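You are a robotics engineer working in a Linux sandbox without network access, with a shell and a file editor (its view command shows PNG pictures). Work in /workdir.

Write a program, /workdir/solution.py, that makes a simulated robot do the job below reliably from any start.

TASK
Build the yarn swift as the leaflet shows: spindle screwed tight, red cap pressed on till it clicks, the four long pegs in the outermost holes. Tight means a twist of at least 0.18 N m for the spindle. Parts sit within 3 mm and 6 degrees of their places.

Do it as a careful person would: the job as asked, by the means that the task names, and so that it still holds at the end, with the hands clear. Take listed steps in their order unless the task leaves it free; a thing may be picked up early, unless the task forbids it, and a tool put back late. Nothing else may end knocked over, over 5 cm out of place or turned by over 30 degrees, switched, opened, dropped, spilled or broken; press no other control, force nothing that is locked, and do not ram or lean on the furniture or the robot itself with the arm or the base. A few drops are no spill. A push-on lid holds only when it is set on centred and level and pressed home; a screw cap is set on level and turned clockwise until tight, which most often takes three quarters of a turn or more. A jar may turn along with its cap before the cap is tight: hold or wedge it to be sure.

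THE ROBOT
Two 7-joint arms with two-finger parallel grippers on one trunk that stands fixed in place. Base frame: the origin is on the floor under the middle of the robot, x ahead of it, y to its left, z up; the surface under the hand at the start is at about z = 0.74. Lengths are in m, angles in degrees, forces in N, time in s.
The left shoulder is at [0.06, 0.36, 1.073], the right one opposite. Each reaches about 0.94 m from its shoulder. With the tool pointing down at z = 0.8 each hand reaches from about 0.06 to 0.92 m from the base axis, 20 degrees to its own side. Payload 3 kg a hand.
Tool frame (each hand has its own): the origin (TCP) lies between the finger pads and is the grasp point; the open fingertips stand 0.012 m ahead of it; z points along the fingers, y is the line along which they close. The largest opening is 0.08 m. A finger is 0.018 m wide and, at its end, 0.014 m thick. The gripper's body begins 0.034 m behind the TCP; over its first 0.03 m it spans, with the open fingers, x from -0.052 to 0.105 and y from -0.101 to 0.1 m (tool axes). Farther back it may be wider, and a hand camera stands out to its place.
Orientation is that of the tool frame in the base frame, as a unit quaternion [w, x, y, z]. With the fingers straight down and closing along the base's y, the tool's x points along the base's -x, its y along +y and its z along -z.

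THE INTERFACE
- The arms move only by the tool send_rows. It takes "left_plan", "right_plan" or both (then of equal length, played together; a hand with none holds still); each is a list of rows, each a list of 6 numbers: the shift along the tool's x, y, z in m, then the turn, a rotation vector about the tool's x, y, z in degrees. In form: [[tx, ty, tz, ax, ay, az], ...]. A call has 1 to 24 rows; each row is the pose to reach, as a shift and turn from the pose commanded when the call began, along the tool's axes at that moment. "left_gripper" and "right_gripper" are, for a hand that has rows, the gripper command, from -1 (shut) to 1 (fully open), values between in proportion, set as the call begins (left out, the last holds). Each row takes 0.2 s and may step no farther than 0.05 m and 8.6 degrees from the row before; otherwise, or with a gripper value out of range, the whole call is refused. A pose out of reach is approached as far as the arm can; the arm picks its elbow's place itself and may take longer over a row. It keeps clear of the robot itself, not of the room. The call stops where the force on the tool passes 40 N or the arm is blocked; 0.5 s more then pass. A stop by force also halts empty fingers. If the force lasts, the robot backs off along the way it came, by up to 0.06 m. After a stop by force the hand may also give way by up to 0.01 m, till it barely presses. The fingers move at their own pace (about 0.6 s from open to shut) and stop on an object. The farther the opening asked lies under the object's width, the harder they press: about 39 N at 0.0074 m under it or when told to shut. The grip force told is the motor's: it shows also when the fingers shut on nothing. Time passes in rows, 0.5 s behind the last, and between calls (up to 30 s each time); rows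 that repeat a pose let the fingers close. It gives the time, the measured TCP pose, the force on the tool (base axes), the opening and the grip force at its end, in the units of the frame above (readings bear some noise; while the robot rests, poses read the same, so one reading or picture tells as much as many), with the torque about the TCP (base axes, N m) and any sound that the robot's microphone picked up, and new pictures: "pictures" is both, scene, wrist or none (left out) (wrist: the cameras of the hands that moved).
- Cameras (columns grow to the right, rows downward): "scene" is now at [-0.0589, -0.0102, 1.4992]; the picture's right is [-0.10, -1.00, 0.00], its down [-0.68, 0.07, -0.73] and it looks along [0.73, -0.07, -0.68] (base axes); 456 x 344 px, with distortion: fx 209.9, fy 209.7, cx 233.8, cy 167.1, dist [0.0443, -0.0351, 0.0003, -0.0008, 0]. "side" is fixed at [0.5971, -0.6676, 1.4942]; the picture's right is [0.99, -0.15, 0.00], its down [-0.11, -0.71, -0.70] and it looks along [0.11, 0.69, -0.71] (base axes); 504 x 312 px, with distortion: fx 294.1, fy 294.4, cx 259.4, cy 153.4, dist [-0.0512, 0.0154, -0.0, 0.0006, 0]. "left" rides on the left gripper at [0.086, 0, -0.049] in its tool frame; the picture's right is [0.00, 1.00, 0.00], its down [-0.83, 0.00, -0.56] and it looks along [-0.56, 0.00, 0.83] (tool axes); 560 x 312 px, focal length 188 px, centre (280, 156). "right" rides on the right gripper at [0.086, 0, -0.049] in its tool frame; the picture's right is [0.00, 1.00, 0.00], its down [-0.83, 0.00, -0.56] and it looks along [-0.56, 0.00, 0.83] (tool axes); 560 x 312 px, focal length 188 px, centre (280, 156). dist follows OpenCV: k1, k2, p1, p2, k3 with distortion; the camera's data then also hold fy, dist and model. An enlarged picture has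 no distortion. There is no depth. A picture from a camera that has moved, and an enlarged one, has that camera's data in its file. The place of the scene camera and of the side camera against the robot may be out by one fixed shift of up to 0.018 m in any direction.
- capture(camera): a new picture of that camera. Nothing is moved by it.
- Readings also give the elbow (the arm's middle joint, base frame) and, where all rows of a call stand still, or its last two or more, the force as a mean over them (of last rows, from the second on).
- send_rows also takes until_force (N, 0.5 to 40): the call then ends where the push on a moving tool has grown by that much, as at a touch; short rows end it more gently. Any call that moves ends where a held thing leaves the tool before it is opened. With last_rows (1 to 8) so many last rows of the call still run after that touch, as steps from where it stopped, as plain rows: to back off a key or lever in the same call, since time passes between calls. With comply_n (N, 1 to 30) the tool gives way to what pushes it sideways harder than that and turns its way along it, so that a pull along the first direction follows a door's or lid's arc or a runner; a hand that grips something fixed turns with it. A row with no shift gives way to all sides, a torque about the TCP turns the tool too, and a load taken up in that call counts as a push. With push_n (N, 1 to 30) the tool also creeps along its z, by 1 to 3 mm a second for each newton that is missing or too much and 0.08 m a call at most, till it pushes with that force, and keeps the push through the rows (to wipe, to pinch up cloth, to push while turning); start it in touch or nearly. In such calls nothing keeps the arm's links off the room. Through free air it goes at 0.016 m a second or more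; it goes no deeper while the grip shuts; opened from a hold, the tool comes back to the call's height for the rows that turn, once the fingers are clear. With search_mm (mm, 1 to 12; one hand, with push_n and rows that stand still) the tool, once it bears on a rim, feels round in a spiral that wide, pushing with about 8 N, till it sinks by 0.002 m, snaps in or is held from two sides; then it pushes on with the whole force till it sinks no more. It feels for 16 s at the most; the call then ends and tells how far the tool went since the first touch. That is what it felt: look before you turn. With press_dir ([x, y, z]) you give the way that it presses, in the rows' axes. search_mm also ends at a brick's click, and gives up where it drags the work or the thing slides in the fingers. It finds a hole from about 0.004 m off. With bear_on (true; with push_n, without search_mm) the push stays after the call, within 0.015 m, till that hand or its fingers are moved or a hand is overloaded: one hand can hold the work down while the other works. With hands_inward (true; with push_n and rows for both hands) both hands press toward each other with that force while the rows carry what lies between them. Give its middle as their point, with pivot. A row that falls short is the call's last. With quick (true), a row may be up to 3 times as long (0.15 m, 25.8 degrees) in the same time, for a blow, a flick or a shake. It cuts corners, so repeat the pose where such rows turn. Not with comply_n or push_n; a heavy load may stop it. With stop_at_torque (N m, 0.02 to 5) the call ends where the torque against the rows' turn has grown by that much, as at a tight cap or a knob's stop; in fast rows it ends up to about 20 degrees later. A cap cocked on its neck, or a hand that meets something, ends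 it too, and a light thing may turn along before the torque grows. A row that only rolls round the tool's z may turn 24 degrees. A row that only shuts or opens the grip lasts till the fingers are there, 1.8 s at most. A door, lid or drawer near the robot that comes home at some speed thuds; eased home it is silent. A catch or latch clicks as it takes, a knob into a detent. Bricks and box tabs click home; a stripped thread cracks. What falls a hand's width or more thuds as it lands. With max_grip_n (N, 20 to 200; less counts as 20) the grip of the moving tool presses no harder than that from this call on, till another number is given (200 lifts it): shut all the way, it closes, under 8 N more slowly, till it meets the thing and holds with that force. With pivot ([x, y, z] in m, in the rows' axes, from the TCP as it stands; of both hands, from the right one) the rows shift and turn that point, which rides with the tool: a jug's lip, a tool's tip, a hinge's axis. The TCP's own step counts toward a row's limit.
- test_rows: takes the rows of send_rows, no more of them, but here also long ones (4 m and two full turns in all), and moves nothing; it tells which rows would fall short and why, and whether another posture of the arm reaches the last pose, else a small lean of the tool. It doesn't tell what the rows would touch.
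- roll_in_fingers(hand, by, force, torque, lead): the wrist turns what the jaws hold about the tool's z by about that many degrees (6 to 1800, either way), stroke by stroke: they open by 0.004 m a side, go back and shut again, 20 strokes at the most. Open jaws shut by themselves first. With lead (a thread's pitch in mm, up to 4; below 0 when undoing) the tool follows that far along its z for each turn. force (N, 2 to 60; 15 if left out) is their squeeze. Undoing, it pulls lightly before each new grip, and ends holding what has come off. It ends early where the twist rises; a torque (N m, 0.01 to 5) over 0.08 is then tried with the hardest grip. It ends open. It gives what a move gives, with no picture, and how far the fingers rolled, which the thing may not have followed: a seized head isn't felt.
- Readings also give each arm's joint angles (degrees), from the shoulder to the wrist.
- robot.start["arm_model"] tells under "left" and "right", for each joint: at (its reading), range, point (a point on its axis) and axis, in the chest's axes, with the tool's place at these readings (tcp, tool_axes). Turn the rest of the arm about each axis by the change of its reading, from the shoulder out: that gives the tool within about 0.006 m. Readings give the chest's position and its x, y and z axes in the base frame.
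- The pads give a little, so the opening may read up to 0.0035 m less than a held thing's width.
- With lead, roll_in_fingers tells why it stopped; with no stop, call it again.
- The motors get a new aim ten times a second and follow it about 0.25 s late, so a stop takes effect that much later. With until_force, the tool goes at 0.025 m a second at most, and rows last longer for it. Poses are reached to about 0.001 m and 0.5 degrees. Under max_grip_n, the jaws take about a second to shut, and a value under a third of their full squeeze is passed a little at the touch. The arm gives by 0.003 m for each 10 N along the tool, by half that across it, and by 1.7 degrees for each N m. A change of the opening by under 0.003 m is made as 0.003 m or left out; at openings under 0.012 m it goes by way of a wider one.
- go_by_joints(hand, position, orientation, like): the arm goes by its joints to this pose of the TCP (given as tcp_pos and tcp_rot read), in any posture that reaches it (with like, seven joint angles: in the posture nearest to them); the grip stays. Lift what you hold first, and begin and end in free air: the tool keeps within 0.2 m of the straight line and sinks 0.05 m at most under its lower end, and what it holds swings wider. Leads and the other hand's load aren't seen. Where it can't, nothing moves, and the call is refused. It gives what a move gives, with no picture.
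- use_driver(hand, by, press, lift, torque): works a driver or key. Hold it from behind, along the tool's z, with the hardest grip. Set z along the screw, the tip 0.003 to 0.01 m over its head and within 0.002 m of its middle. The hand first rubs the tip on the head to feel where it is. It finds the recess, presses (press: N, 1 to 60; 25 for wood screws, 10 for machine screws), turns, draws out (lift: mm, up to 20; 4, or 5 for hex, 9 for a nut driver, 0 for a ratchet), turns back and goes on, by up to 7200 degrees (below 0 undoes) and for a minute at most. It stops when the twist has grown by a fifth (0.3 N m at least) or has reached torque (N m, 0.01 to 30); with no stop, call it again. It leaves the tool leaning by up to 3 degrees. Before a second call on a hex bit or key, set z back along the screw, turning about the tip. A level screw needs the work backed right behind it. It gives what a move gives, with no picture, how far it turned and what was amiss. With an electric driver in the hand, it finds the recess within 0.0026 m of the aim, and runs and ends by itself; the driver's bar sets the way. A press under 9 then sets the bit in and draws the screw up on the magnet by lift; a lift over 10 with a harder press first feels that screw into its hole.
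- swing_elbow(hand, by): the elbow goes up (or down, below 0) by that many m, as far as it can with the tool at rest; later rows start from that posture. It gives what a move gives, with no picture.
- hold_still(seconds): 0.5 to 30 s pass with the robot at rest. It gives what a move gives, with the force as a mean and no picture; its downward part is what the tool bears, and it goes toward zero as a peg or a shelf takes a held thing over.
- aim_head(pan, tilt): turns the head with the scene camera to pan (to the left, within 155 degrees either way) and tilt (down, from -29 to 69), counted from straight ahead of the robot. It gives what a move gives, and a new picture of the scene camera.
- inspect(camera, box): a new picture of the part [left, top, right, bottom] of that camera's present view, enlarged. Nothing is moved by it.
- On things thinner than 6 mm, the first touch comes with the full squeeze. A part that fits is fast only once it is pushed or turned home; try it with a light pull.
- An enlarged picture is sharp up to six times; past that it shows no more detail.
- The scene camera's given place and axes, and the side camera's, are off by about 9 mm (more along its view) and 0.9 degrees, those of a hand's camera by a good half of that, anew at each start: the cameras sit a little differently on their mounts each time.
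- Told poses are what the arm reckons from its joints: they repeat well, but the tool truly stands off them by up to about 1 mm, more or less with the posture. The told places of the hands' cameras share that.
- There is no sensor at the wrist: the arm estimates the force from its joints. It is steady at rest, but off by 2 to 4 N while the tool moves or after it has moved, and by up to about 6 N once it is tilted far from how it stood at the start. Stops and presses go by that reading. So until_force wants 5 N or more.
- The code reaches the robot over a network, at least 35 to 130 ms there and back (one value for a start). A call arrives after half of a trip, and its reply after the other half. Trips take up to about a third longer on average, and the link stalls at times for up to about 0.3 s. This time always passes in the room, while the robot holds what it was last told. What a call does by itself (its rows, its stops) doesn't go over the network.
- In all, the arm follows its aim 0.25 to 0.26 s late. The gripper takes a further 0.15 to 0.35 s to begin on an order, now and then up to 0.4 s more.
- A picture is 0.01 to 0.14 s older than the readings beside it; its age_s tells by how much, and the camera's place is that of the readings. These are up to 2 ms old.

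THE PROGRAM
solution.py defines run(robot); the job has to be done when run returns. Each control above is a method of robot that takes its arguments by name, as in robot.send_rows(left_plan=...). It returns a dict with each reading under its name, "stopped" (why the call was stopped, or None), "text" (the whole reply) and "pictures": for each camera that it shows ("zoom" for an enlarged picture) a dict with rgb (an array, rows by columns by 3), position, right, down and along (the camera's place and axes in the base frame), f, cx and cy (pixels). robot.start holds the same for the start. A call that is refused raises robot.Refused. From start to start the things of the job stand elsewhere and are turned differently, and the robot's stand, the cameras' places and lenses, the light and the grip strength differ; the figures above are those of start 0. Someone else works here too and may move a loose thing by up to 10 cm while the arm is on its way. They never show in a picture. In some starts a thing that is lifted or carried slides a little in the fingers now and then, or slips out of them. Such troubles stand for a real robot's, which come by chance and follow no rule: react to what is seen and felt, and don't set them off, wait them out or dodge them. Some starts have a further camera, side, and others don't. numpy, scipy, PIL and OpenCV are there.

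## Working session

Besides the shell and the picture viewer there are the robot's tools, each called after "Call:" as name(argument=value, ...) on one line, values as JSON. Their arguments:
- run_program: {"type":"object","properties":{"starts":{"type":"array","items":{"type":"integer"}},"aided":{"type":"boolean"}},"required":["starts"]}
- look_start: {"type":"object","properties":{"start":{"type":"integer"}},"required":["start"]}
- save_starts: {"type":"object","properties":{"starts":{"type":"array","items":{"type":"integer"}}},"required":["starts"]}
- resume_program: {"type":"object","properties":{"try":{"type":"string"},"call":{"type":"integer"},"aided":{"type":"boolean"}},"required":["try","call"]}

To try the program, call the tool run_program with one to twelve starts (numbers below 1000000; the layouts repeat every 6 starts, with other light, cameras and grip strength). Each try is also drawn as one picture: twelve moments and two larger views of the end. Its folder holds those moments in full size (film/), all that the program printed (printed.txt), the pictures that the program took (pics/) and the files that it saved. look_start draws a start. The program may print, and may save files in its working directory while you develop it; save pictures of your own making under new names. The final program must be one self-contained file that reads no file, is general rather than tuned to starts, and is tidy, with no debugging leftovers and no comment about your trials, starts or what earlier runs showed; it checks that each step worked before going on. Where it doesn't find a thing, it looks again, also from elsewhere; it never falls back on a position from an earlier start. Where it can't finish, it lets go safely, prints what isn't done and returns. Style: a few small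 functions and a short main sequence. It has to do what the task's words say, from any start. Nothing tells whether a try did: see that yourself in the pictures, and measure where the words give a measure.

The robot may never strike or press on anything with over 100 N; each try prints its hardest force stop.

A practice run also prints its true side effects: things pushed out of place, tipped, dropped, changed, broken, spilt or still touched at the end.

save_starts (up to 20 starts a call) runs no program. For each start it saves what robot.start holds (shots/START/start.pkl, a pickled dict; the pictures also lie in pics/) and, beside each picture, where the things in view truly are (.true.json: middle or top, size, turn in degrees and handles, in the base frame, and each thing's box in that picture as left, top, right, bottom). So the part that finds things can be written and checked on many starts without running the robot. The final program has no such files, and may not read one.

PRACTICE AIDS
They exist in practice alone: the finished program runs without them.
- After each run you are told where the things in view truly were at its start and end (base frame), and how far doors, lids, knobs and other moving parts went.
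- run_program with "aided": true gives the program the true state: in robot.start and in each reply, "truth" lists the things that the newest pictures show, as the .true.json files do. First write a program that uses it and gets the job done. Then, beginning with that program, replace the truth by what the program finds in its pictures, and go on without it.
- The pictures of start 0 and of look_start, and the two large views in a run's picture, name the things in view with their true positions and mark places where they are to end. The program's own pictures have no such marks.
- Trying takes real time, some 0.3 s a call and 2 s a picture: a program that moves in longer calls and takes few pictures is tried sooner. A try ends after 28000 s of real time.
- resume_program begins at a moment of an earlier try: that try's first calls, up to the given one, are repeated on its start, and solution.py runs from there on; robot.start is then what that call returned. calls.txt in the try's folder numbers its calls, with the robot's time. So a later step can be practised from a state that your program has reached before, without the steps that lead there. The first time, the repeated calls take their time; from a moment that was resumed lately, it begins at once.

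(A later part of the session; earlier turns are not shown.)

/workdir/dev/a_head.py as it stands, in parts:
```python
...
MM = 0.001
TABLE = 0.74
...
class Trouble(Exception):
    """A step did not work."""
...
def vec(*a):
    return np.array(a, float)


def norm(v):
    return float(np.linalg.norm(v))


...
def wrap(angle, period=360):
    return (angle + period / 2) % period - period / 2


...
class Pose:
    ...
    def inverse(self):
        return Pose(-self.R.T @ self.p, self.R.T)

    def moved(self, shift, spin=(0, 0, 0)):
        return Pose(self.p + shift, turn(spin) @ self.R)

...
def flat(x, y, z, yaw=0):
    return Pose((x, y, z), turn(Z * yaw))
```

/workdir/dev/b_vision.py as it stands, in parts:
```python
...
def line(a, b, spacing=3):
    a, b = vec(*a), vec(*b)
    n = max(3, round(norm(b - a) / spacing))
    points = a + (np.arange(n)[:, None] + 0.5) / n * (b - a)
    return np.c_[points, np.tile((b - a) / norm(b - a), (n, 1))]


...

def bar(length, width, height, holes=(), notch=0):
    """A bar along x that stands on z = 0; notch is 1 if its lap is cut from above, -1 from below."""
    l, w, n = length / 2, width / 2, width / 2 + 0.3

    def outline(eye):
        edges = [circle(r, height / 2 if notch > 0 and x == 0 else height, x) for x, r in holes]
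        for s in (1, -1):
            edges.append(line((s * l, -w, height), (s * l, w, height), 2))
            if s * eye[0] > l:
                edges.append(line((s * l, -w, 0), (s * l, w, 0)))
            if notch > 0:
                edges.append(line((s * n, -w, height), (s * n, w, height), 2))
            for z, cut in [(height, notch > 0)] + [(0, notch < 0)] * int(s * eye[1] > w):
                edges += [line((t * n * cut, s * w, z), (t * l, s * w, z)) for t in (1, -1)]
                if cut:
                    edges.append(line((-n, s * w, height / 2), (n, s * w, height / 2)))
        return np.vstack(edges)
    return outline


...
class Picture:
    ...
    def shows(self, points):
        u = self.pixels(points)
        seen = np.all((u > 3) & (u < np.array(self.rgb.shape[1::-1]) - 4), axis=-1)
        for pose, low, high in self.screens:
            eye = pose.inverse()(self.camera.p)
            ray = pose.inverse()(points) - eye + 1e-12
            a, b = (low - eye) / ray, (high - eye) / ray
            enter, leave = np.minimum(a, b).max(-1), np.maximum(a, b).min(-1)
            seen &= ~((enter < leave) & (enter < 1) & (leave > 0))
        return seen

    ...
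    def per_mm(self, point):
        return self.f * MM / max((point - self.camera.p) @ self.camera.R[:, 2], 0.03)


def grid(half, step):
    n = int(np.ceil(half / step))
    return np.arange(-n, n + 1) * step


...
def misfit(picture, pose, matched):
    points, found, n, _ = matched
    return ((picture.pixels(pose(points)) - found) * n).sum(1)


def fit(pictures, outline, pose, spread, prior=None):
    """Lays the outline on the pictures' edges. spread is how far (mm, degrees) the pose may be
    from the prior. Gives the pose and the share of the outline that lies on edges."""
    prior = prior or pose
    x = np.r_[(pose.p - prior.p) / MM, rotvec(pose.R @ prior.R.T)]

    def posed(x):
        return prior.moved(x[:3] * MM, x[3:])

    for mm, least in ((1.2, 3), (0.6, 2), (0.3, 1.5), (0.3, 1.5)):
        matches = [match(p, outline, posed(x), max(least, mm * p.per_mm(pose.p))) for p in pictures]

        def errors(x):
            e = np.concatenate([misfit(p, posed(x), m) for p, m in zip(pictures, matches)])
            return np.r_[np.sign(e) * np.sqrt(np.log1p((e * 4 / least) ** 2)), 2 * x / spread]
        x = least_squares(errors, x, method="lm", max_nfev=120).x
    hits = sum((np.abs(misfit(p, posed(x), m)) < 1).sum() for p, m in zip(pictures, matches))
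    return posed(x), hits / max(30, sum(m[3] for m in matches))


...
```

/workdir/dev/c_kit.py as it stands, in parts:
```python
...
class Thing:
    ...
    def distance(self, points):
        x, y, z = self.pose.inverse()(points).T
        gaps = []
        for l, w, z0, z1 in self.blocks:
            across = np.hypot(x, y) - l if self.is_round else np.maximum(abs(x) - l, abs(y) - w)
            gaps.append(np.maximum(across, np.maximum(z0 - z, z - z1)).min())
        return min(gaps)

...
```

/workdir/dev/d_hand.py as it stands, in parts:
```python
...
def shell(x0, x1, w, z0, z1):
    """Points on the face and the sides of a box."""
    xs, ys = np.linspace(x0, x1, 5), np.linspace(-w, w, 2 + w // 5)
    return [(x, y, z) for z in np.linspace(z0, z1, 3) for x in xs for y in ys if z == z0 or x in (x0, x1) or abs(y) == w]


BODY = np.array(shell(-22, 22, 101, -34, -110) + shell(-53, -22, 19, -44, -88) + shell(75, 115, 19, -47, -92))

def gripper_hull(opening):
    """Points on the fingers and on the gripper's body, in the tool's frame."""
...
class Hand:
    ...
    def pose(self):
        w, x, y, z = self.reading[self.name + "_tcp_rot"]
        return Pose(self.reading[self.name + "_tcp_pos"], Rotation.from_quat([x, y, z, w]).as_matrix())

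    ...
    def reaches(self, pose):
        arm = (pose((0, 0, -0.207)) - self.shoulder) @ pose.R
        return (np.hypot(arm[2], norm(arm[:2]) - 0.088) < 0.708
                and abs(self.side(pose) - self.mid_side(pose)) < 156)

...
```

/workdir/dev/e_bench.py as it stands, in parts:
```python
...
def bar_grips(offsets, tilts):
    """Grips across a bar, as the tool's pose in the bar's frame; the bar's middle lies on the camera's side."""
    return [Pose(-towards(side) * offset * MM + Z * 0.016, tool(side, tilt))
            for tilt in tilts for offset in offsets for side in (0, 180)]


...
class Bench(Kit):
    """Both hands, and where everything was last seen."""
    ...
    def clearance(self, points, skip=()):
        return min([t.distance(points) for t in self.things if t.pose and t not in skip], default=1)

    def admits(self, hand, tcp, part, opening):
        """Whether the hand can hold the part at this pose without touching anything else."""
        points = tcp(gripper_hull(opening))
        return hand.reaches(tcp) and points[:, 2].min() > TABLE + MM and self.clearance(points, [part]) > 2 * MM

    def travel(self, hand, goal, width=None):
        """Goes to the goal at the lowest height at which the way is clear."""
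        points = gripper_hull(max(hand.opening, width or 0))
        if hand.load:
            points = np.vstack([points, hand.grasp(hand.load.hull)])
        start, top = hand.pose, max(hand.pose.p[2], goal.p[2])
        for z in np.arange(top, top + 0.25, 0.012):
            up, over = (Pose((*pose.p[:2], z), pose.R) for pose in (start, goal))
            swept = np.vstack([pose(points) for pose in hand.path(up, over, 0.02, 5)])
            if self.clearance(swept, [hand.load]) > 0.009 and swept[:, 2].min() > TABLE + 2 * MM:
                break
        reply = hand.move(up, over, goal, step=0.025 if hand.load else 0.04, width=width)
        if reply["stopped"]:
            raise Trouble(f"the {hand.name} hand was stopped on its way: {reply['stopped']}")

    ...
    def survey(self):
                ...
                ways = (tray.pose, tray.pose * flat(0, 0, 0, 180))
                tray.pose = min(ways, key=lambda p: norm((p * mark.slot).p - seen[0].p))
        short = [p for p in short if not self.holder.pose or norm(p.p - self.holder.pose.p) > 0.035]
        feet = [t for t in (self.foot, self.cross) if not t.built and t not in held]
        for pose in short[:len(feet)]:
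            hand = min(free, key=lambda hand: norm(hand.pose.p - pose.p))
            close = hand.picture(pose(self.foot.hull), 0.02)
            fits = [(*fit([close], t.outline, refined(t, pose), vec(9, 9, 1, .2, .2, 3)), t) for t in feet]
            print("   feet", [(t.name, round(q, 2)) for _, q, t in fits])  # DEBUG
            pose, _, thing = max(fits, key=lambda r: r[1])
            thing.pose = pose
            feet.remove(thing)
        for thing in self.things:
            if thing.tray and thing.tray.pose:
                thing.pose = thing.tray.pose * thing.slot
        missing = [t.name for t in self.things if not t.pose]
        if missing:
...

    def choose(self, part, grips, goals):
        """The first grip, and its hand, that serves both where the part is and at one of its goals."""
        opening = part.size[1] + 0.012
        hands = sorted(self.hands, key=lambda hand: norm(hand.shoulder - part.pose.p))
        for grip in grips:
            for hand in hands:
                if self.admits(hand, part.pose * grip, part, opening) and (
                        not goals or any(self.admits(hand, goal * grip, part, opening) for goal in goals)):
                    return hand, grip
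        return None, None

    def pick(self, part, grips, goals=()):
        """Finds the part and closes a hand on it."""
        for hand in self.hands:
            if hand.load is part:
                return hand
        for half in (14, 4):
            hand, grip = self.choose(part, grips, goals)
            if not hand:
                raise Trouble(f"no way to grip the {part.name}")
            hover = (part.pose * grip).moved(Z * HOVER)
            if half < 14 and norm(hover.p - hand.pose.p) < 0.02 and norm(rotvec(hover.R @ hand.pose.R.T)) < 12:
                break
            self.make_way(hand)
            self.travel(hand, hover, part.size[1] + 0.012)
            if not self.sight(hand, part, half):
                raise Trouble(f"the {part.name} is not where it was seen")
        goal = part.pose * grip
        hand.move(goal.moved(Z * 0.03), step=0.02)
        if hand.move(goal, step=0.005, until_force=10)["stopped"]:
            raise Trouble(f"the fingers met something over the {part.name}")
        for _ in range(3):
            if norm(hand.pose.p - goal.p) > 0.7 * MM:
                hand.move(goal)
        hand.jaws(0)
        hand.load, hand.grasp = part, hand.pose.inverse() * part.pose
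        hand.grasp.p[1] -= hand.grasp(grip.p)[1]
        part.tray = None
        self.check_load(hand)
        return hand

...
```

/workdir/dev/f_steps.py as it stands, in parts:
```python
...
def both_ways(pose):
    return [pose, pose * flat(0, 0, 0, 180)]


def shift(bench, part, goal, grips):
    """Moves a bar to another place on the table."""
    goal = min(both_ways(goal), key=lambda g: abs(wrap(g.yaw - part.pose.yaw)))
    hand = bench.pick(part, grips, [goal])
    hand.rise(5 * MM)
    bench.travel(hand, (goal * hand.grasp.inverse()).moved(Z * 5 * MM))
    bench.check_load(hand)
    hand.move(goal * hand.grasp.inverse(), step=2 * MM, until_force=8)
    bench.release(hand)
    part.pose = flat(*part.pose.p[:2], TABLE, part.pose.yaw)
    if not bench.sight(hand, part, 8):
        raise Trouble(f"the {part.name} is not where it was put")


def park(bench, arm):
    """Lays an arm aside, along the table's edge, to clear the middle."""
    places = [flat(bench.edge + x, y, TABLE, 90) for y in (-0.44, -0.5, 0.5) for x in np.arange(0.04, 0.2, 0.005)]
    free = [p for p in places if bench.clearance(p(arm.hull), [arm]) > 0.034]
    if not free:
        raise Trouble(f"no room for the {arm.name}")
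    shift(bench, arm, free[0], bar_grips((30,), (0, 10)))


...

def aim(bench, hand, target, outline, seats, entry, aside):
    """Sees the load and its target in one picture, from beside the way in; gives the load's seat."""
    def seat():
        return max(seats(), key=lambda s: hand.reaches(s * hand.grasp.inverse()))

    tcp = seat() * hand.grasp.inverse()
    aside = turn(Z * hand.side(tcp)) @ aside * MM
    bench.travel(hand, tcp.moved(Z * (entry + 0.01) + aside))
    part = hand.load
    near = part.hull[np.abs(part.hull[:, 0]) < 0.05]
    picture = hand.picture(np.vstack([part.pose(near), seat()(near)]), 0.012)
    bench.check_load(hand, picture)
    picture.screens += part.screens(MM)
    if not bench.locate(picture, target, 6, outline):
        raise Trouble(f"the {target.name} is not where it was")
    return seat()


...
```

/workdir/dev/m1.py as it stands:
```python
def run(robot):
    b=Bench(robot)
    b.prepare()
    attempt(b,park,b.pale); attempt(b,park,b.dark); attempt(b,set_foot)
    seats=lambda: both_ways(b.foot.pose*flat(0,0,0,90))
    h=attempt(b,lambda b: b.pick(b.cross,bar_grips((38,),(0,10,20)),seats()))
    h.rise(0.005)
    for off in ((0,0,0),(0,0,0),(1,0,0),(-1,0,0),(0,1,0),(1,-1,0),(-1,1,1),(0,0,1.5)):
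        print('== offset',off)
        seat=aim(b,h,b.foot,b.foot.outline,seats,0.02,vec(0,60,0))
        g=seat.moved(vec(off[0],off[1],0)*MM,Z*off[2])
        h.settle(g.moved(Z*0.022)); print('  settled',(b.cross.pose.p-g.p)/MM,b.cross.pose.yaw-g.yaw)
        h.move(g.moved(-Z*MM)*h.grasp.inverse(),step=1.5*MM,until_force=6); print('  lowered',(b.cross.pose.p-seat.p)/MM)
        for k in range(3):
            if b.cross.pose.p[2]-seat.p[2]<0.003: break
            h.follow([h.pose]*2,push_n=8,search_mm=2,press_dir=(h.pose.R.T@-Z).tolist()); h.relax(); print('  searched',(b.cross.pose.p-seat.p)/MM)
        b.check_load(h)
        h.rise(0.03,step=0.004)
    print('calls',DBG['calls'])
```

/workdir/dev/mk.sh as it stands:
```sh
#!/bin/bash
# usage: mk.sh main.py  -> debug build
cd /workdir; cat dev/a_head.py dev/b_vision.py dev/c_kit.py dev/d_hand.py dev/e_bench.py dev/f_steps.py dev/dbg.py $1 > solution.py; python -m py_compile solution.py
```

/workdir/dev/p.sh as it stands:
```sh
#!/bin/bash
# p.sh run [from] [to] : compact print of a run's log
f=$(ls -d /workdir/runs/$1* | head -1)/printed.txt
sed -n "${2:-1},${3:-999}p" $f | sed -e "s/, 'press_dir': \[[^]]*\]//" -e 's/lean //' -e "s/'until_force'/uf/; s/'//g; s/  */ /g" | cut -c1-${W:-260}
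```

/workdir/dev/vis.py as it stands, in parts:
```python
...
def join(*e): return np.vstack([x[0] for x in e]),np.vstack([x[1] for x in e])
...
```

Call:
run_program(starts=[2], aided=true)

```text
start 2: the program crashed; ended at 137 s after 80 calls; force stops 1, the hardest at 40 N; side effects: swift foot is still touched; picture: runs/022_start2/film.png
truly, at the start (base frame, m): swift foot middle [0.833, -0.005, 0.75], turned -64.0 degrees; cross foot middle [0.805, 0.184, 0.75], turned 7.0 degrees; spacer ring middle [0.837, -0.251, 0.777], turned -79.0 degrees; bearing washer middle [0.849, -0.314, 0.774], turned -79.0 degrees; top washer middle [0.86, -0.368, 0.774], turned -79.0 degrees; dark swift arm middle [0.666, -0.098, 0.748], turned -86.0 degrees; pale swift arm middle [0.592, -0.12, 0.748], turned -92.0 degrees; skein peg middle [0.767, 0.305, 0.798], turned -56.0 degrees; skein peg middle [0.804, 0.33, 0.798], turned -56.0 degrees; skein peg middle [0.842, 0.355, 0.798], turned -56.0 degrees; skein peg middle [0.879, 0.38, 0.798], turned -56.0 degrees; yarn end peg middle [0.729, 0.28, 0.773], turned -56.0 degrees; spindle middle [0.771, -0.278, 0.786], turned -79.0 degrees; spindle cap middle [0.786, -0.357, 0.776], turned -79.0 degrees; parts board middle [0.813, -0.311, 0.758], turned -79.0 degrees
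truly, at the end (base frame, m): swift foot middle [0.711, -0.057, 0.75], turned -90.0 degrees; cross foot middle [0.807, 0.183, 0.75], turned 7.0 degrees; spacer ring middle [0.837, -0.251, 0.777], turned -79.0 degrees; bearing washer middle [0.849, -0.314, 0.774], turned -79.0 degrees; top washer middle [0.86, -0.368, 0.774], turned -79.0 degrees; dark swift arm middle [0.64, -0.44, 0.748], turned -90.0 degrees; pale swift arm middle [0.574, -0.44, 0.748], turned -90.0 degrees; skein peg middle [0.767, 0.305, 0.798], turned -56.0 degrees; skein peg middle [0.804, 0.33, 0.798], turned -56.0 degrees; skein peg middle [0.842, 0.355, 0.798], turned -56.0 degrees; skein peg middle [0.879, 0.38, 0.798], turned -56.0 degrees; yarn end peg middle [0.729, 0.28, 0.773], turned -56.0 degrees; spindle middle [0.771, -0.278, 0.786], turned -79.0 degrees; spindle cap middle [0.786, -0.357, 0.776], turned -79.0 degrees; peg holder middle [0.804, 0.33, 0.75], turned -56.0 degrees; parts board middle [0.813, -0.311, 0.758], turned -79.0 degrees
.float64(0.79))]
  fit 14 held swift foot q=0.26 (0.6976 0.0259 0.7565 yaw 91.39 lean 0.29) true [0.695, 0.028] bot 0.740 yaw -90.0 tilt 5
  fit 15 held swift foot q=0.62 (0.6959 0.0402 0.7593 yaw 93.33 lean 13.30) true [0.695, 0.028] bot 0.740 yaw -90.0 tilt 5
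set_foot: the swift foot is not seen in the fingers
   feet [('cross foot', np.float64(0.57))]
  fit 16 held swift foot q=0.24 (0.6758 0.0297 0.7562 yaw 90.55 lean 0.40) true [0.673, 0.028] bot 0.740 yaw -90.0 tilt 5
  fit 17 held swift foot q=0.17 (0.6718 0.0133 0.7379 yaw 88.53 lean 15.55) true [0.673, 0.027] bot 0.740 yaw -90.0 tilt 5
set_foot: the swift foot is not seen in the fingers
   feet [('cross foot', np.float64(0.64))]
   #80 t=137 l p=[0.7111 0.0431 0.7534] F=[-2.  -0.6  0.4] T=[0.23, -0.21, 0.17] op=0.0399 {} ['stopped in row 10 (left hand): the force on the tool passed its limit at 40 N (the readings are from after the stop); the commanded pose is now the measured one']
set_foot: the left hand was stopped on its way: stopped in row 10 (left hand): the force on the tool passed its limit at 40 N (the readings are from after the stop); the commanded pose is now the measured one
Traceback (most recent call last):
  File "solution.py", line 884, in run
    attempt(b,park,b.pale); attempt(b,park,b.dark); attempt(b,set_foot)
                                                    ~~~~~~~^^^^^^^^^^^^
  File "solution.py", line 836, in attempt
    return step(bench, *parts)
  File "solution.py", line 808, in set_foot
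    shift(bench, bench.foot, max(places, key=room), bar_grips((38, -38, 60, -60, 80, -80, 100, -100), (0, 10, -10, 20, 30)))
    ~~~~~^^^^^^^^^^^^^^^^^^^^^^^^^^^^^^^^^^^^^^^^^^^^^^^^^^^^^^^^^^^^^^^^^^^^^^^^^^^^^^^^^^^^^^^^^^^^^^^^^^^^^^^^^^^^^^^^^^^
  File "solution.py", line 782, in shift
    bench.travel(hand, (goal * hand.grasp.inverse()).moved(Z * 5 * MM))
    ~~~~~~~~~~~~^^^^^^^^^^^^^^^^^^^^^^^^^^^^^^^^^^^^^^^^^^^^^^^^^^^^^^^
  File "solution.py", line 599, in travel
    raise Trouble(f"the {hand.name} hand was stopped on its way: {reply['stopped']}")
<run_path>.Trouble: the left hand was stopped on its way: stopped in row 10 (left hand): the force on the tool passed its limit at 40 N (the readings are from after the stop); the commanded pose is now the measured one
```

```bash
cd /workdir && dev/p.sh 022 | head -40 | tail -28 | cut -c1-200; cat dev/mont.py
```

```text
 #42 t=74 r p=[ 0.6394 -0.4696 0.756 ] F=[ 0. -0.3 -3.2] T=[0.19, -0.02, 0.17] op=0.0297 {uf: 8} []
 fit 8 dark arm q=0.99 (0.6393 -0.4403 0.7397 yaw 90.04 0.09) true [0.64, -0.44] bot 0.740 yaw -90.0 tilt 0
 fit 9 swift foot q=0.92 (0.8329 -0.0056 0.7403 yaw 115.68 0.15) true [0.833, -0.005] bot 0.740 yaw -64.0 tilt 0
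 #51 t=96 l p=[0.7898 0.0846 0.7568] F=[-1.8 0.3 1.2] T=[-0.09, -0.2, 0.06] op=0.0522 {uf: 10} []
 fit 10 held swift foot q=0.54 (0.8326 -0.0048 0.7401 yaw 115.46 0.20) true [0.833, -0.005] bot 0.740 yaw -64.0 tilt 0
 fit 11 held swift foot q=0.17 (0.8259 0.0096 0.7505 yaw 115.74 14.77) true [0.833, -0.005] bot 0.740 yaw -64.0 tilt 0
set_foot: the swift foot is not seen in the fingers
 feet [(cross foot, np.float64(0.75))]
 fit 12 held swift foot q=0.60 (0.6936 -0.0903 0.7450 yaw 89.63 0.04) true [0.693, -0.09] bot 0.745 yaw -90.0 tilt 0
 fit 13 held swift foot q=0.67 (0.6937 -0.0900 0.7445 yaw 89.66 0.31) true [0.693, -0.089] bot 0.745 yaw -90.0 tilt 0
set_foot: the swift foot is not seen in the fingers
 feet [(cross foot, np.float64(0.79))]
 fit 14 held swift foot q=0.26 (0.6976 0.0259 0.7565 yaw 91.39 0.29) true [0.695, 0.028] bot 0.740 yaw -90.0 tilt 5
 fit 15 held swift foot q=0.62 (0.6959 0.0402 0.7593 yaw 93.33 13.30) true [0.695, 0.028] bot 0.740 yaw -90.0 tilt 5
set_foot: the swift foot is not seen in the fingers
 feet [(cross foot, np.float64(0.57))]
 fit 16 held swift foot q=0.24 (0.6758 0.0297 0.7562 yaw 90.55 0.40) true [0.673, 0.028] bot 0.740 yaw -90.0 tilt 5
 fit 17 held swift foot q=0.17 (0.6718 0.0133 0.7379 yaw 88.53 15.55) true [0.673, 0.027] bot 0.740 yaw -90.0 tilt 5
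set_foot: the swift foot is not seen in the fingers
 feet [(cross foot, np.float64(0.64))]
 #80 t=137 l p=[0.7111 0.0431 0.7534] F=[-2. -0.6 0.4] T=[0.23, -0.21, 0.17] op=0.0399 {} [stopped in row 10 (left hand): the force on the tool passed its limit at 40 N (the readings are from after th
set_foot: the left hand was stopped on its way: stopped in row 10 (left hand): the force on the tool passed its limit at 40 N (the readings are from after the stop); the commanded pose is now the meas
Traceback (most recent call last):
 File "solution.py", line 884, in run
import sys, cv2, numpy as np, glob, os
def mont(files, out, cols=3, rot=False, label=True, scale=1):
    ims=[]
    for f in files:
        i=cv2.imread(f)
        if rot: i=cv2.rotate(i,cv2.ROTATE_180)
        if scale!=1: i=cv2.resize(i,None,fx=scale,fy=scale,interpolation=cv2.INTER_AREA if scale<1 else cv2.INTER_CUBIC)
        if label: cv2.putText(i,os.path.basename(f)[:-4],(3,13),0,0.45,(0,255,255),1)
        ims.append(i)
    h=max(i.shape[0] for i in ims); w=max(i.shape[1] for i in ims)
    ims=[cv2.copyMakeBorder(i,0,h-i.shape[0],0,w-i.shape[1],0) for i in ims]
    while len(ims)%cols: ims.append(np.zeros_like(ims[0]))
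    cv2.imwrite(out,np.vstack([np.hstack(ims[i:i+cols]) for i in range(0,len(ims),cols)]))
if __name__=='__main__':
    a=sys.argv[1:]; rot='-r' in a
    sc=[float(x[2:]) for x in a if x.startswith('-s')]
    a=[x for x in a if not x.startswith('-')]
    mont(a[2:],a[0],int(a[1]),rot,scale=sc[0] if sc else 1)
```

```bash
cd /workdir && python dev/mont.py pics/a.png 3 runs/022_start2/fit0{09,10,11,12,14,15}.jpg
```

```text
(no output)
```

View /workdir/pics/a.png

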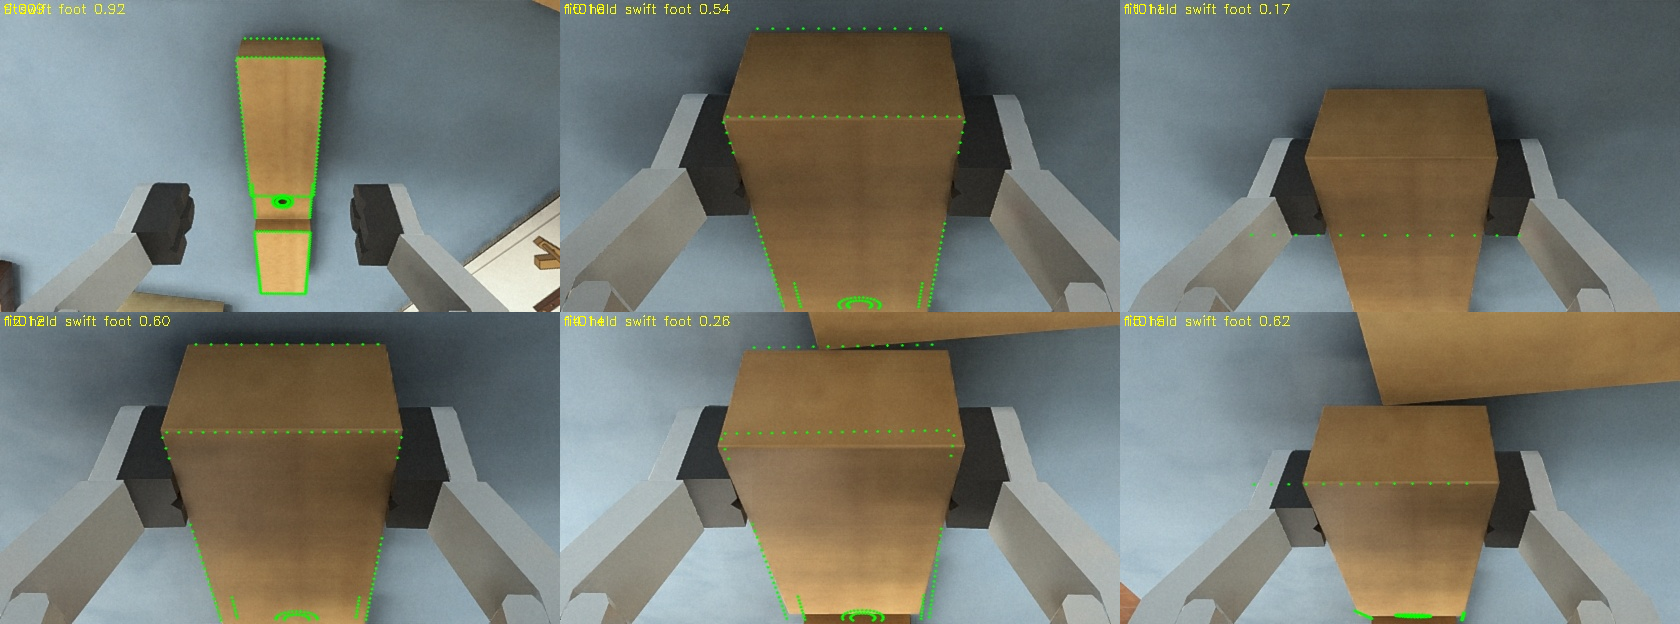

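```bash
cd /workdir && python - <<'E'
s=open('dev/b_vision.py').read()
s=s.replace('''def bar(length''','''def hidden(points, eye, low, high):
    """Which points lie behind a box."""
    ray = points - eye + 1e-12
    a, b = (low - eye) / ray, (high - eye) / ray
    enter, leave = np.minimum(a, b).max(-1), np.maximum(a, b).min(-1)
    return (enter < leave) & (enter < 1) & (leave > 0)


def bar(length''')
s=s.replace('''                    edges.append(line((-n, s * w, height / 2), (n, s * w, height / 2)))
        return np.vstack(edges)''','''                    edges.append(line((-n, s * w, height / 2), (n, s * w, height / 2)))
        edges = np.vstack(edges)
        corners = np.sort(vec((n + 0.3, 0.3 - w, 0.3), (l - 0.3, w - 0.3, height - 0.3)) * (np.sign(eye[0]), 1, 1), 0)
        return edges[~hidden(edges[:, :3], eye, *corners)]''')
s=s.replace('''            eye = pose.inverse()(self.camera.p)
            ray = pose.inverse()(points) - eye + 1e-12
            a, b = (low - eye) / ray, (high - eye) / ray
            enter, leave = np.minimum(a, b).max(-1), np.maximum(a, b).min(-1)
            seen &= ~((enter < leave) & (enter < 1) & (leave > 0))
''','''            seen &= ~hidden(pose.inverse()(points), pose.inverse()(self.camera.p), low, high)
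''')
s=s.replace('''    hits = sum((np.abs(misfit(p, posed(x), m)) < 1).sum() for p, m in zip(pictures, matches))''','''    hits = sum((abs(misfit(p, posed(x), m)) < max(1, 0.3 * p.per_mm(pose.p))).sum() for p, m in zip(pictures, matches))''')
open('dev/b_vision.py','w').write(s)
s=open('dev/e_bench.py').read()
s=s.replace("for tilt in tilts for offset in offsets for side in (0, 180)]","for offset in offsets for tilt in tilts for side in (0, 180)]")
s=s.replace('''[(t.name, round(q, 2)) for _, q, t in fits]''','''[(t.name, '%.2f' % q) for _, q, t in fits]''')
open('dev/e_bench.py','w').write(s)
s=open('dev/f_steps.py').read()
s=s.replace("bar_grips((38, -38, 60, -60, 80, -80, 100, -100), (0, 10, -10, 20, 30))","bar_grips((38, 60, -38, 80, -60, 100), (0, 10, 20, 30, -10))")
open('dev/f_steps.py','w').write(s)
E
sed -i 's/cv2.putText(im,.%d %s %.2f.%(DBG\[.n.\],name,q),(3,13)/cv2.putText(im,"%s %.2f"%(name,q),(63,13)/' dev/dbg.py
dev/mk.sh dev/m1.py
```

```text
(no output)
```

Call:
run_program(starts=[2], aided=true)

```text
start 2: the program crashed; ended at 154 s after 85 calls; force stops 0; side effects: none; picture: runs/023_start2/film.png
truly, at the start (base frame, m): swift foot middle [0.833, -0.005, 0.75], turned -64.0 degrees; cross foot middle [0.805, 0.184, 0.75], turned 7.0 degrees; spacer ring middle [0.837, -0.251, 0.777], turned -79.0 degrees; bearing washer middle [0.849, -0.314, 0.774], turned -79.0 degrees; top washer middle [0.86, -0.368, 0.774], turned -79.0 degrees; dark swift arm middle [0.666, -0.098, 0.748], turned -86.0 degrees; pale swift arm middle [0.592, -0.12, 0.748], turned -92.0 degrees; skein peg middle [0.767, 0.305, 0.798], turned -56.0 degrees; skein peg middle [0.804, 0.33, 0.798], turned -56.0 degrees; skein peg middle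 [0.842, 0.355, 0.798], turned -56.0 degrees; skein peg middle [0.879, 0.38, 0.798], turned -56.0 degrees; yarn end peg middle [0.729, 0.28, 0.773], turned -56.0 degrees; spindle middle [0.771, -0.278, 0.786], turned -79.0 degrees; spindle cap middle [0.786, -0.357, 0.776], turned -79.0 degrees; parts board middle [0.813, -0.311, 0.758], turned -79.0 degrees
truly, at the end (base frame, m): swift foot middle [0.674, -0.031, 0.75], turned -89.0 degrees; cross foot middle [0.805, 0.184, 0.75], turned 7.0 degrees; spacer ring middle [0.837, -0.251, 0.777], turned -79.0 degrees; bearing washer middle [0.849, -0.314, 0.774], turned -79.0 degrees; top washer middle [0.86, -0.368, 0.774], turned -79.0 degrees; dark swift arm middle [0.639, -0.439, 0.748], turned -90.0 degrees; pale swift arm middle [0.574, -0.44, 0.748], turned -90.0 degrees; skein peg middle [0.767, 0.305, 0.798], turned -56.0 degrees; skein peg middle [0.804, 0.33, 0.798], turned -56.0 degrees; skein peg middle [0.842, 0.355, 0.798], turned -56.0 degrees; skein peg middle [0.879, 0.38, 0.798], turned -56.0 degrees; yarn end peg middle [0.729, 0.28, 0.773], turned -56.0 degrees; spindle middle [0.771, -0.278, 0.786], turned -79.0 degrees; spindle cap middle [0.786, -0.357, 0.776], turned -79.0 degrees; peg holder middle [0.804, 0.33, 0.75], turned -56.0 degrees; parts board middle [0.813, -0.311, 0.758], turned -79.0 degrees
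84 0.7388 yaw 94.49 lean 0.09) true [0.666, -0.098] bot 0.740 yaw -86.0 tilt 0
   #37 t=66 r p=[ 0.668  -0.1278  0.7546] F=[-1.6  2.1  0.1] T=[-0.08, -0.25, 0.16] op=0.0416 {'until_force': 10} []
  fit 6 held dark arm q=1.00 (0.6655 -0.0984 0.7396 yaw 94.46 lean 0.20) true [0.666, -0.098] bot 0.740 yaw -85.0 tilt 0
  fit 7 held dark arm q=1.00 (0.6390 -0.4396 0.7435 yaw 90.04 lean 0.06) true [0.639, -0.439] bot 0.744 yaw -90.0 tilt 0
   #43 t=75 r p=[ 0.6392 -0.4691  0.7557] F=[-1.4  1.  -1.7] T=[-0.08, -0.18, 0.04] op=0.0297 {'until_force': 8} []
  fit 8 dark arm q=1.00 (0.6393 -0.4392 0.7397 yaw 89.93 lean 0.11) true [0.639, -0.439] bot 0.740 yaw -90.0 tilt 0
  fit 9 swift foot q=0.94 (0.8332 -0.0050 0.7403 yaw 115.70 lean 0.18) true [0.833, -0.005] bot 0.740 yaw -64.0 tilt 0
   #52 t=97 l p=[0.808  0.0488 0.7561] F=[-0.9  1.1  1.6] T=[0.12, 0.04, 0.07] op=0.0522 {'until_force': 10} []
  fit 10 held swift foot q=0.92 (0.8332 -0.0047 0.7406 yaw 115.44 lean 0.12) true [0.833, -0.005] bot 0.740 yaw -64.0 tilt 0
  fit 11 held swift foot q=0.91 (0.6736 -0.0293 0.7458 yaw 89.56 lean 0.36) true [0.673, -0.03] bot 0.745 yaw -90.0 tilt 0
   #61 t=107 l p=[0.6741 0.0291 0.7567] F=[-1.3  0.8  0.9] T=[-0.31, -0.06, -0.01] op=0.0399 {'until_force': 8} []
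  fit 12 swift foot q=0.92 (0.6744 -0.0304 0.7403 yaw 90.10 lean 0.10) true [0.674, -0.031] bot 0.740 yaw -89.0 tilt 0
<lambda>: no way to grip the cross foot
   feet [('cross foot', '0.97')]
<lambda>: no way to grip the cross foot
   feet [('cross foot', '1.00')]
<lambda>: no way to grip the cross foot
   feet [('cross foot', '0.80')]
<lambda>: no way to grip the cross foot
   feet [('cross foot', '0.97')]
<lambda>: no way to grip the cross foot
Traceback (most recent call last):
  File "solution.py", line 892, in run
    h=attempt(b,lambda b: b.pick(b.cross,bar_grips((38,),(0,10,20)),seats()))
  File "solution.py", line 842, in attempt
    return step(bench, *parts)
  File "solution.py", line 892, in <lambda>
    h=attempt(b,lambda b: b.pick(b.cross,bar_grips((38,),(0,10,20)),seats()))
                          ~~~~~~^^^^^^^^^^^^^^^^^^^^^^^^^^^^^^^^^^^^^^^^^^^^
  File "solution.py", line 730, in pick
    raise Trouble(f"no way to grip the {part.name}")
<run_path>.Trouble: no way to grip the cross foot
```

```bash
cd /workdir && cat > dev/off.py <<'E'
import json,pickle,glob,sys
src=''.join(open('/workdir/dev/%s.py'%n).read() for n in 'a_head b_vision c_kit d_hand e_bench f_steps'.split())
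exec(src)
np.set_printoptions(precision=4, suppress=True, linewidth=170)
class R: pass
def bench(start):
    r=R(); r.start=pickle.load(open('/workdir/shots/%d/start.pkl'%start,'rb'))
    b=Bench(r); T={}
    for f in glob.glob('/workdir/shots/%d/pics/*.true.json'%start):
        j=json.load(open(f)); j=j['things'] if isinstance(j,dict) else j
        for t in j: T[(t['name'],tuple(t['centre']))]=t
    def get(n): return [t for t in T.values() if t['name']==n]
    def P(t,dy=0): return flat(*t['centre'][:2],TABLE,t['yaw']+dy)
    for th,n in ((b.foot,'swift foot'),(b.cross,'cross foot'),(b.dark,'dark swift arm'),(b.pale,'pale swift arm'),(b.board,'parts board')):
        th.pose=P(get(n)[0])
    bl=get('yarn end peg')[0]; b.holder.pose=P(bl,90)*Pose((0.09,0,0))
    for t in b.things:
        if t.tray: t.pose=t.tray.pose*t.slot
    b.edge=0.534
    return b
E
cat > dev/t_a.py <<'E'
exec(open('/workdir/dev/off.py').read())
for s in range(6):
    b=bench(s); print(s,'cross',b.cross.pose.p,round(b.cross.pose.yaw),'holder',b.holder.pose.p,round(b.holder.pose.yaw),'foot',b.foot.pose.p,round(b.foot.pose.yaw))
    b.foot.pose=flat(0.674,-0.03,TABLE,90); b.dark.pose=flat(0.639,-0.44,TABLE,90); b.pale.pose=flat(0.574,-0.44,TABLE,90)
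    h=b.hands[1]
    for off in (38,60,80):
      o=[]
      for tilt in (0,10,20,30):
        g=bar_grips((off,),(tilt,))[0 if abs(b.cross.pose.yaw)<90 else 1]; tcp=b.cross.pose*g; pts=tcp(gripper_hull(0.052))
        c=min((t.distance(pts),t.name) for t in b.things if t is not b.cross)
        o.append('%d: %d %.0f %s'%(tilt,h.reaches(tcp),c[0]*1000,c[1][-5:]))
      print('  ',off,o)
E
python dev/t_a.py
```

```text
0 cross [0.804 0.177 0.74 ] 2 holder [0.8019 0.2857 0.74  ] 3 foot [ 0.806 -0.067  0.74 ] -117
   38 ['0: 1 2 peg 1', '10: 1 -0 peg 1', '20: 1 0 peg 1', '30: 1 0 peg 1']
   60 ['0: 1 2 peg 1', '10: 1 -0 d peg', '20: 1 1 d peg', '30: 1 -0 d peg']
   80 ['0: 1 0 d peg', '10: 1 0 d peg', '20: 1 0 d peg', '30: 1 -0 d peg']
1 cross [0.809 0.166 0.74 ] -3 holder [0.7607 0.2986 0.74  ] 29 foot [ 0.769 -0.037  0.74 ] -95
   38 ['0: 1 22 peg 2', '10: 1 11 peg 1', '20: 1 2 peg 1', '30: 1 -2 peg 1']
   60 ['0: 1 5 peg 1', '10: 1 -2 peg 1', '20: 1 -2 peg 1', '30: 1 -1 peg 1']
   80 ['0: 1 -1 peg 1', '10: 1 -2 peg 1', '20: 1 -2 peg 1', '30: 1 -1 peg 1']
2 cross [0.805 0.184 0.74 ] 7 holder [0.8036 0.3303 0.74  ] 34 foot [ 0.833 -0.005  0.74 ] -64
   38 ['0: 1 -1 d peg', '10: 1 -3 d peg', '20: 1 -1 d peg', '30: 1 -3 d peg']
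   60 ['0: 1 -1 d peg', '10: 1 -2 d peg', '20: 1 -2 d peg', '30: 1 -1 d peg']
   80 ['0: 1 -0 d peg', '10: 1 -3 d peg', '20: 1 2 d peg', '30: 1 8 d peg']Traceback (most recent call last):
  File "/workdir/dev/t_a.py", line 3, in <module>
    b=bench(s); print(s,'cross',b.cross.pose.p,round(b.cross.pose.yaw),'holder',b.holder.pose.p,round(b.holder.pose.yaw),'foot',b.foot.pose.p,round(b.foot.pose.yaw))
  File "<string>", line 15, in bench
IndexError: list index out of range
```

```bash
cd /workdir && python - <<'E'
s=open('dev/off.py').read()
s=s.replace("    for f in glob.glob('/workdir/shots/%d/pics/*.true.json'%start):","    for f in sum([glob.glob('/workdir/shots/%d/pics/*.true.json'%k) for k in range(start%6,20,6)],[]):")
open('dev/off.py','w').write(s)
s=open('dev/t_a.py').read()
s=s.replace("(38,60,80)","(30,60,90,108)").replace("(0,10,20,30)","(-10,0,15,30,45)").replace("'%d: %d %.0f %s'%(tilt,h.reaches(tcp),c[0]*1000,c[1][-5:])","'%d:%s%.0f'%(tilt,'' if h.reaches(tcp) else 'X',c[0]*1000)").replace("print('  ',off,o)","print('  ',off,*o)")
open('dev/t_a.py','w').write(s)
E
python dev/t_a.py
```

```text
0 cross [0.804 0.177 0.74 ] 2 holder [0.8019 0.2857 0.74  ] 3 foot [ 0.806 -0.067  0.74 ] -117
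   30 -10:0 0:0 15:1 30:1 45:-0
   60 -10:-0 0:2 15:-0 30:-0 45:1
   90 -10:1 0:-0 15:-0 30:-0 45:4
   108 -10:0 0:0 15:3 30:12 45:4
1 cross [0.809 0.166 0.74 ] -3 holder [0.7607 0.2986 0.74  ] 29 foot [ 0.769 -0.037  0.74 ] -95
   30 -10:23 0:22 15:8 30:-2 45:-1
   60 -10:11 0:5 15:-1 30:-1 45:-2
   90 -10:-2 0:-1 15:-0 30:-1 45:-5
   108 -10:-2 0:-5 15:-2 30:-3 45:-6
2 cross [0.805 0.184 0.74 ] 7 holder [0.8036 0.3303 0.74  ] 34 foot [ 0.833 -0.005  0.74 ] -64
   30 -10:12 0:6 15:-1 30:-2 45:-2
   60 -10:-3 0:-1 15:-0 30:-1 45:-1
   90 -10:-3 0:-1 15:8 30:14 45:4
   108 -10:11 0:16 15:22 30:14 45:4
3 cross [0.802 0.193 0.74 ] 9 holder [0.6856 0.3054 0.74  ] -10 foot [0.815 0.003 0.74 ] -55
   30 -10:-6 0:-3 15:-2 30:7 45:4
   60 -10:7 0:8 15:7 30:7 45:4
   90 -10:7 0:12 15:19 30:14 45:4
   108 -10:11 0:21 15:21 30:14 45:4
4 cross [0.89  0.205 0.74 ] 1 holder [0.705  0.3104 0.74  ] -1 foot [ 0.823 -0.053  0.74 ] -99
   30 -10:X33 0:X30 15:7 30:-2 45:-1
   60 -10:X11 0:5 15:-2 30:-2 45:-2
   90 -10:X-2 0:-1 15:-0 30:-1 45:-0
   108 -10:-2 0:-1 15:-2 30:0 45:-1
5 cross [0.85  0.182 0.74 ] 1 holder [0.81   0.3263 0.74  ] -12 foot [ 0.769 -0.048  0.74 ] -91
   30 -10:X26 0:30 15:23 30:22 45:22
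   60 -10:26 0:30 15:27 30:27 45:28
   90 -10:26 0:30 15:32 30:31 45:28
   108 -10:28 0:30 15:23 30:14 45:10
```

```bash
cd /workdir && python - <<'E'
s=open('dev/d_hand.py').read()
s=s.replace("shell(-22, 22, 101, -34, -110) + shell(-53, -22, 19, -44, -88) + shell(75, 115, 19, -47, -92)","shell(-24, 24, 103, -33, -110) + shell(-55, -24, 21, -43, -88) + shell(73, 117, 21, -46, -92)")
open('dev/d_hand.py','w').write(s)
s=open('dev/f_steps.py').read()
s=s.replace('''def shift(bench, part, goal, grips):
    """Moves a bar to another place on the table."""
    goal = min(both_ways(goal), key=lambda g: abs(wrap(g.yaw - part.pose.yaw)))
    hand = bench.pick(part, grips, [goal])''','''def shift(bench, part, goal):
    """Moves a bar to another place on the table."""
    goal = min(both_ways(goal), key=lambda g: abs(wrap(g.yaw - part.pose.yaw)))
    hand = bench.pick(part, bar_grips((35, 60, -35, 80, -60, 95, -80, 108, -100), (0, 10, 20, 30, -10, 40)), [goal])''')
s=s.replace("free[0], bar_grips((30,), (0, 10)))","free[0])").replace("max(places, key=room), bar_grips((38, 60, -38, 80, -60, 100), (0, 10, 20, 30, -10)))","max(places, key=room))")
s=s.replace('''def aim(''','''def take_bar(bench, part, offset, goals):
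    """Grips a bar near its middle; one that lies awkwardly is first drawn to a free place."""
    grips = bar_grips((offset,), (0, 10, -10, 20))
    if not bench.holding(part) and not bench.choose(part, part.pose, grips, goals)[0]:
        shifts = sorted((vec(x, y, 0) for x in grid(0.16, 0.04) for y in grid(0.2, 0.04)), key=norm)
        places = (part.pose.moved(s) for s in shifts)
        free = (p for p in places if p.p[0] > bench.edge + 0.04 and bench.clearance(p(part.hull), [part]) > 0.03)
        place = next((p for p in free if bench.choose(part, p, grips, goals, 0.015)[0]), None)
        if not place:
            raise Trouble(f"no room to grip the {part.name}")
        shift(bench, part, place)
    return bench.pick(part, grips, goals)


def aim(''')
open('dev/f_steps.py','w').write(s)
s=open('dev/e_bench.py').read()
a=s.index('    def admits('); b=s.index('    def travel(')
s=s[:a]+'''    def admits(self, hand, tcp, part, margin=2 * MM):
        """Whether the hand can hold the part at this pose without touching anything else."""
        if not hand.reaches(tcp.moved((tcp.p - hand.shoulder) * margin)):
            return False
        points = tcp(gripper_hull(part.size[1] + 0.012))
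        return points[:, 2].min() > TABLE + MM and self.clearance(points, [part]) > margin

'''+s[b:]
a=s.index('    def choose('); b=s.index('        for half in (14, 4):')
s=s[:a]+'''    def holding(self, part):
        return next((hand for hand in self.hands if hand.load is part), None)

    def choose(self, part, pose, grips, goals, margin=2 * MM):
        """The first grip, and its hand, that serves both with the part at the pose and at one of its goals."""
        hands = sorted(self.hands, key=lambda hand: norm(hand.shoulder - pose.p))
        for grip in grips:
            for hand in hands:
                if self.admits(hand, pose * grip, part, margin) and any(self.admits(hand, g * grip, part) for g in goals):
                    return hand, grip
        return None, None

    def pick(self, part, grips, goals):
        """Finds the part and closes a hand on it."""
        if self.holding(part):
            return self.holding(part)
'''+s[b:]
s=s.replace("self.choose(part, grips, goals)\n            if not hand","self.choose(part, part.pose, grips, goals)\n            if not hand")
open('dev/e_bench.py','w').write(s)
s=open('dev/m1.py').read()
s=s.replace("lambda b: b.pick(b.cross,bar_grips((38,),(0,10,20)),seats()))","take_bar,b.cross,35,seats())")
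open('dev/m1.py','w').write(s)
E
dev/mk.sh dev/m1.py
```

```text
(no output)
```

Call:
run_program(starts=[0], aided=true)

```text
start 0: the program crashed; ended at 247 s after 120 calls; force stops 0; side effects: swift cross is still touched; picture: runs/024_start0/film.png
truly, at the start (base frame, m): swift foot middle [0.806, -0.067, 0.75], turned -117.0 degrees; cross foot middle [0.804, 0.177, 0.75], turned 2.0 degrees; spacer ring middle [0.867, -0.288, 0.777], turned -92.0 degrees; bearing washer middle [0.865, -0.353, 0.774], turned -92.0 degrees; top washer middle [0.864, -0.408, 0.774], turned -92.0 degrees; dark swift arm middle [0.678, -0.097, 0.748], turned -90.0 degrees; pale swift arm middle [0.594, -0.103, 0.748], turned -88.0 degrees; skein peg middle [0.757, 0.283, 0.798], turned -87.0 degrees; skein peg middle [0.802, 0.285, 0.798], turned -87.0 degrees; skein peg middle [0.847, 0.287, 0.798], turned -87.0 degrees; skein peg middle [0.892, 0.289, 0.798], turned -87.0 degrees; yarn end peg middle [0.712, 0.281, 0.773], turned -87.0 degrees; spindle middle [0.796, -0.301, 0.786], turned -92.0 degrees; spindle cap middle [0.794, -0.381, 0.776], turned -92.0 degrees; peg holder middle [0.802, 0.285, 0.75], turned -87.0 degrees; parts board middle [0.83, -0.342, 0.758], turned -92.0 degrees
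truly, at the end (base frame, m): swift foot middle [0.649, -0.03, 0.75], turned -91.0 degrees; cross foot middle [0.674, -0.091, 0.78], turned 180.0 degrees; spacer ring middle [0.867, -0.288, 0.777], turned -92.0 degrees; bearing washer middle [0.865, -0.353, 0.774], turned -92.0 degrees; top washer middle [0.864, -0.408, 0.774], turned -92.0 degrees; dark swift arm middle [0.64, -0.44, 0.748], turned -91.0 degrees; pale swift arm middle [0.574, -0.439, 0.748], turned -90.0 degrees; skein peg middle [0.757, 0.283, 0.798], turned -87.0 degrees; skein peg middle [0.802, 0.285, 0.798], turned -87.0 degrees; skein peg middle [0.847, 0.287, 0.798], turned -87.0 degrees; skein peg middle [0.892, 0.289, 0.798], turned -87.0 degrees; yarn end peg middle [0.712, 0.281, 0.773], turned -87.0 degrees; spindle middle [0.796, -0.301, 0.786], turned -92.0 degrees; spindle cap middle [0.794, -0.381, 0.776], turned -92.0 degrees; parts board middle [0.83, -0.342, 0.758], turned -92.0 degrees; peg holder middle [0.802, 0.285, 0.75], turned -87.0 degrees
.675, -0.091] bot 0.770 yaw -179.0 tilt 0
  fit 20 swift foot q=0.97 (0.6748 -0.0302 0.7393 yaw 89.42 lean 0.22) true [0.674, -0.031] bot 0.740 yaw -90.0 tilt 0
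  settled [ 0.2116 -0.0351 21.3288] 0.15785567256864397
   #108 t=199 l p=[ 0.711  -0.0312  0.7743] F=[ 0.4 -1.6  0.9] T=[0.23, 0.12, -0.06] op=0.0398 {'until_force': 6} ["stopped in row 5 (left hand): the force on the tool changed by as much as was asked; the commanded pose now lies on the row's line, as far along as the tool got"]
  lowered [ 0.4505 -0.4633 19.5715]
   #109 t=203 l p=[ 0.7119 -0.0319  0.7631] F=[ 0.1 -1.   0.4] T=[0.17, 0.11, -0.26] op=0.0398 {'push_n': 8, 'search_mm': 2, 'press_dir': [7.999864002311962e-06, 0.0019999660005779905, 0.9999980000339996]} ['the left tool went since the first touch: [0.0009, -0.0007, -0.011]', 'stopped in row 2 (left hand): it sank and bears again, or is held from two sides; the commanded pose is now the measured one']
  searched [ 0.963  -1.2336  9.2967]
   #110 t=220 l p=[ 0.7101 -0.033   0.7612] F=[ 3.  -1.6  5.6] T=[0.29, 0.05, -0.33] op=0.0398 {'push_n': 8, 'search_mm': 2, 'press_dir': [-0.025781635782415463, 0.02619746861761571, 0.9993242716427992]} ['the left tool went since the first touch: [-0.0027, -0.0009, -0.0015]']
  searched [-0.4099 -2.2482  7.6266]
   #114 t=240 l p=[ 0.7093 -0.0319  0.7615] F=[-1.2 -3.9  8.3] T=[0.56, 0.42, -0.07] op=0.0398 {'push_n': 8, 'search_mm': 2, 'press_dir': [-0.023848273159496326, 0.024136179877719623, 0.9994241865635536]} ['the left tool went since the first touch: [-0.0019, 0.0005, 0.0001]']
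  searched [-2.2103 -0.5084  7.6263]
  fit 21 held cross foot q=1.00 (0.6717 -0.0304 0.7487 yaw 178.86 lean 4.15) true [0.672, -0.031] bot 0.740 yaw 179.0 tilt 4
== offset (0, 0, 0)
  fit 22 held cross foot q=1.00 (0.6740 -0.0906 0.7699 yaw 179.43 lean 0.40) true [0.674, -0.091] bot 0.770 yaw 180.0 tilt 0
  fit 23 swift foot q=0.18 (0.6686 -0.0303 0.7395 yaw 89.13 lean 0.15) true [0.649, -0.03] bot 0.740 yaw -91.0 tilt 0
Traceback (most recent call last):
  File "solution.py", line 912, in run
    seat=aim(b,h,b.foot,b.foot.outline,seats,0.02,vec(0,60,0))
  File "solution.py", line 848, in aim
    raise Trouble(f"the {target.name} is not where it was")
<run_path>.Trouble: the swift foot is not where it was
```

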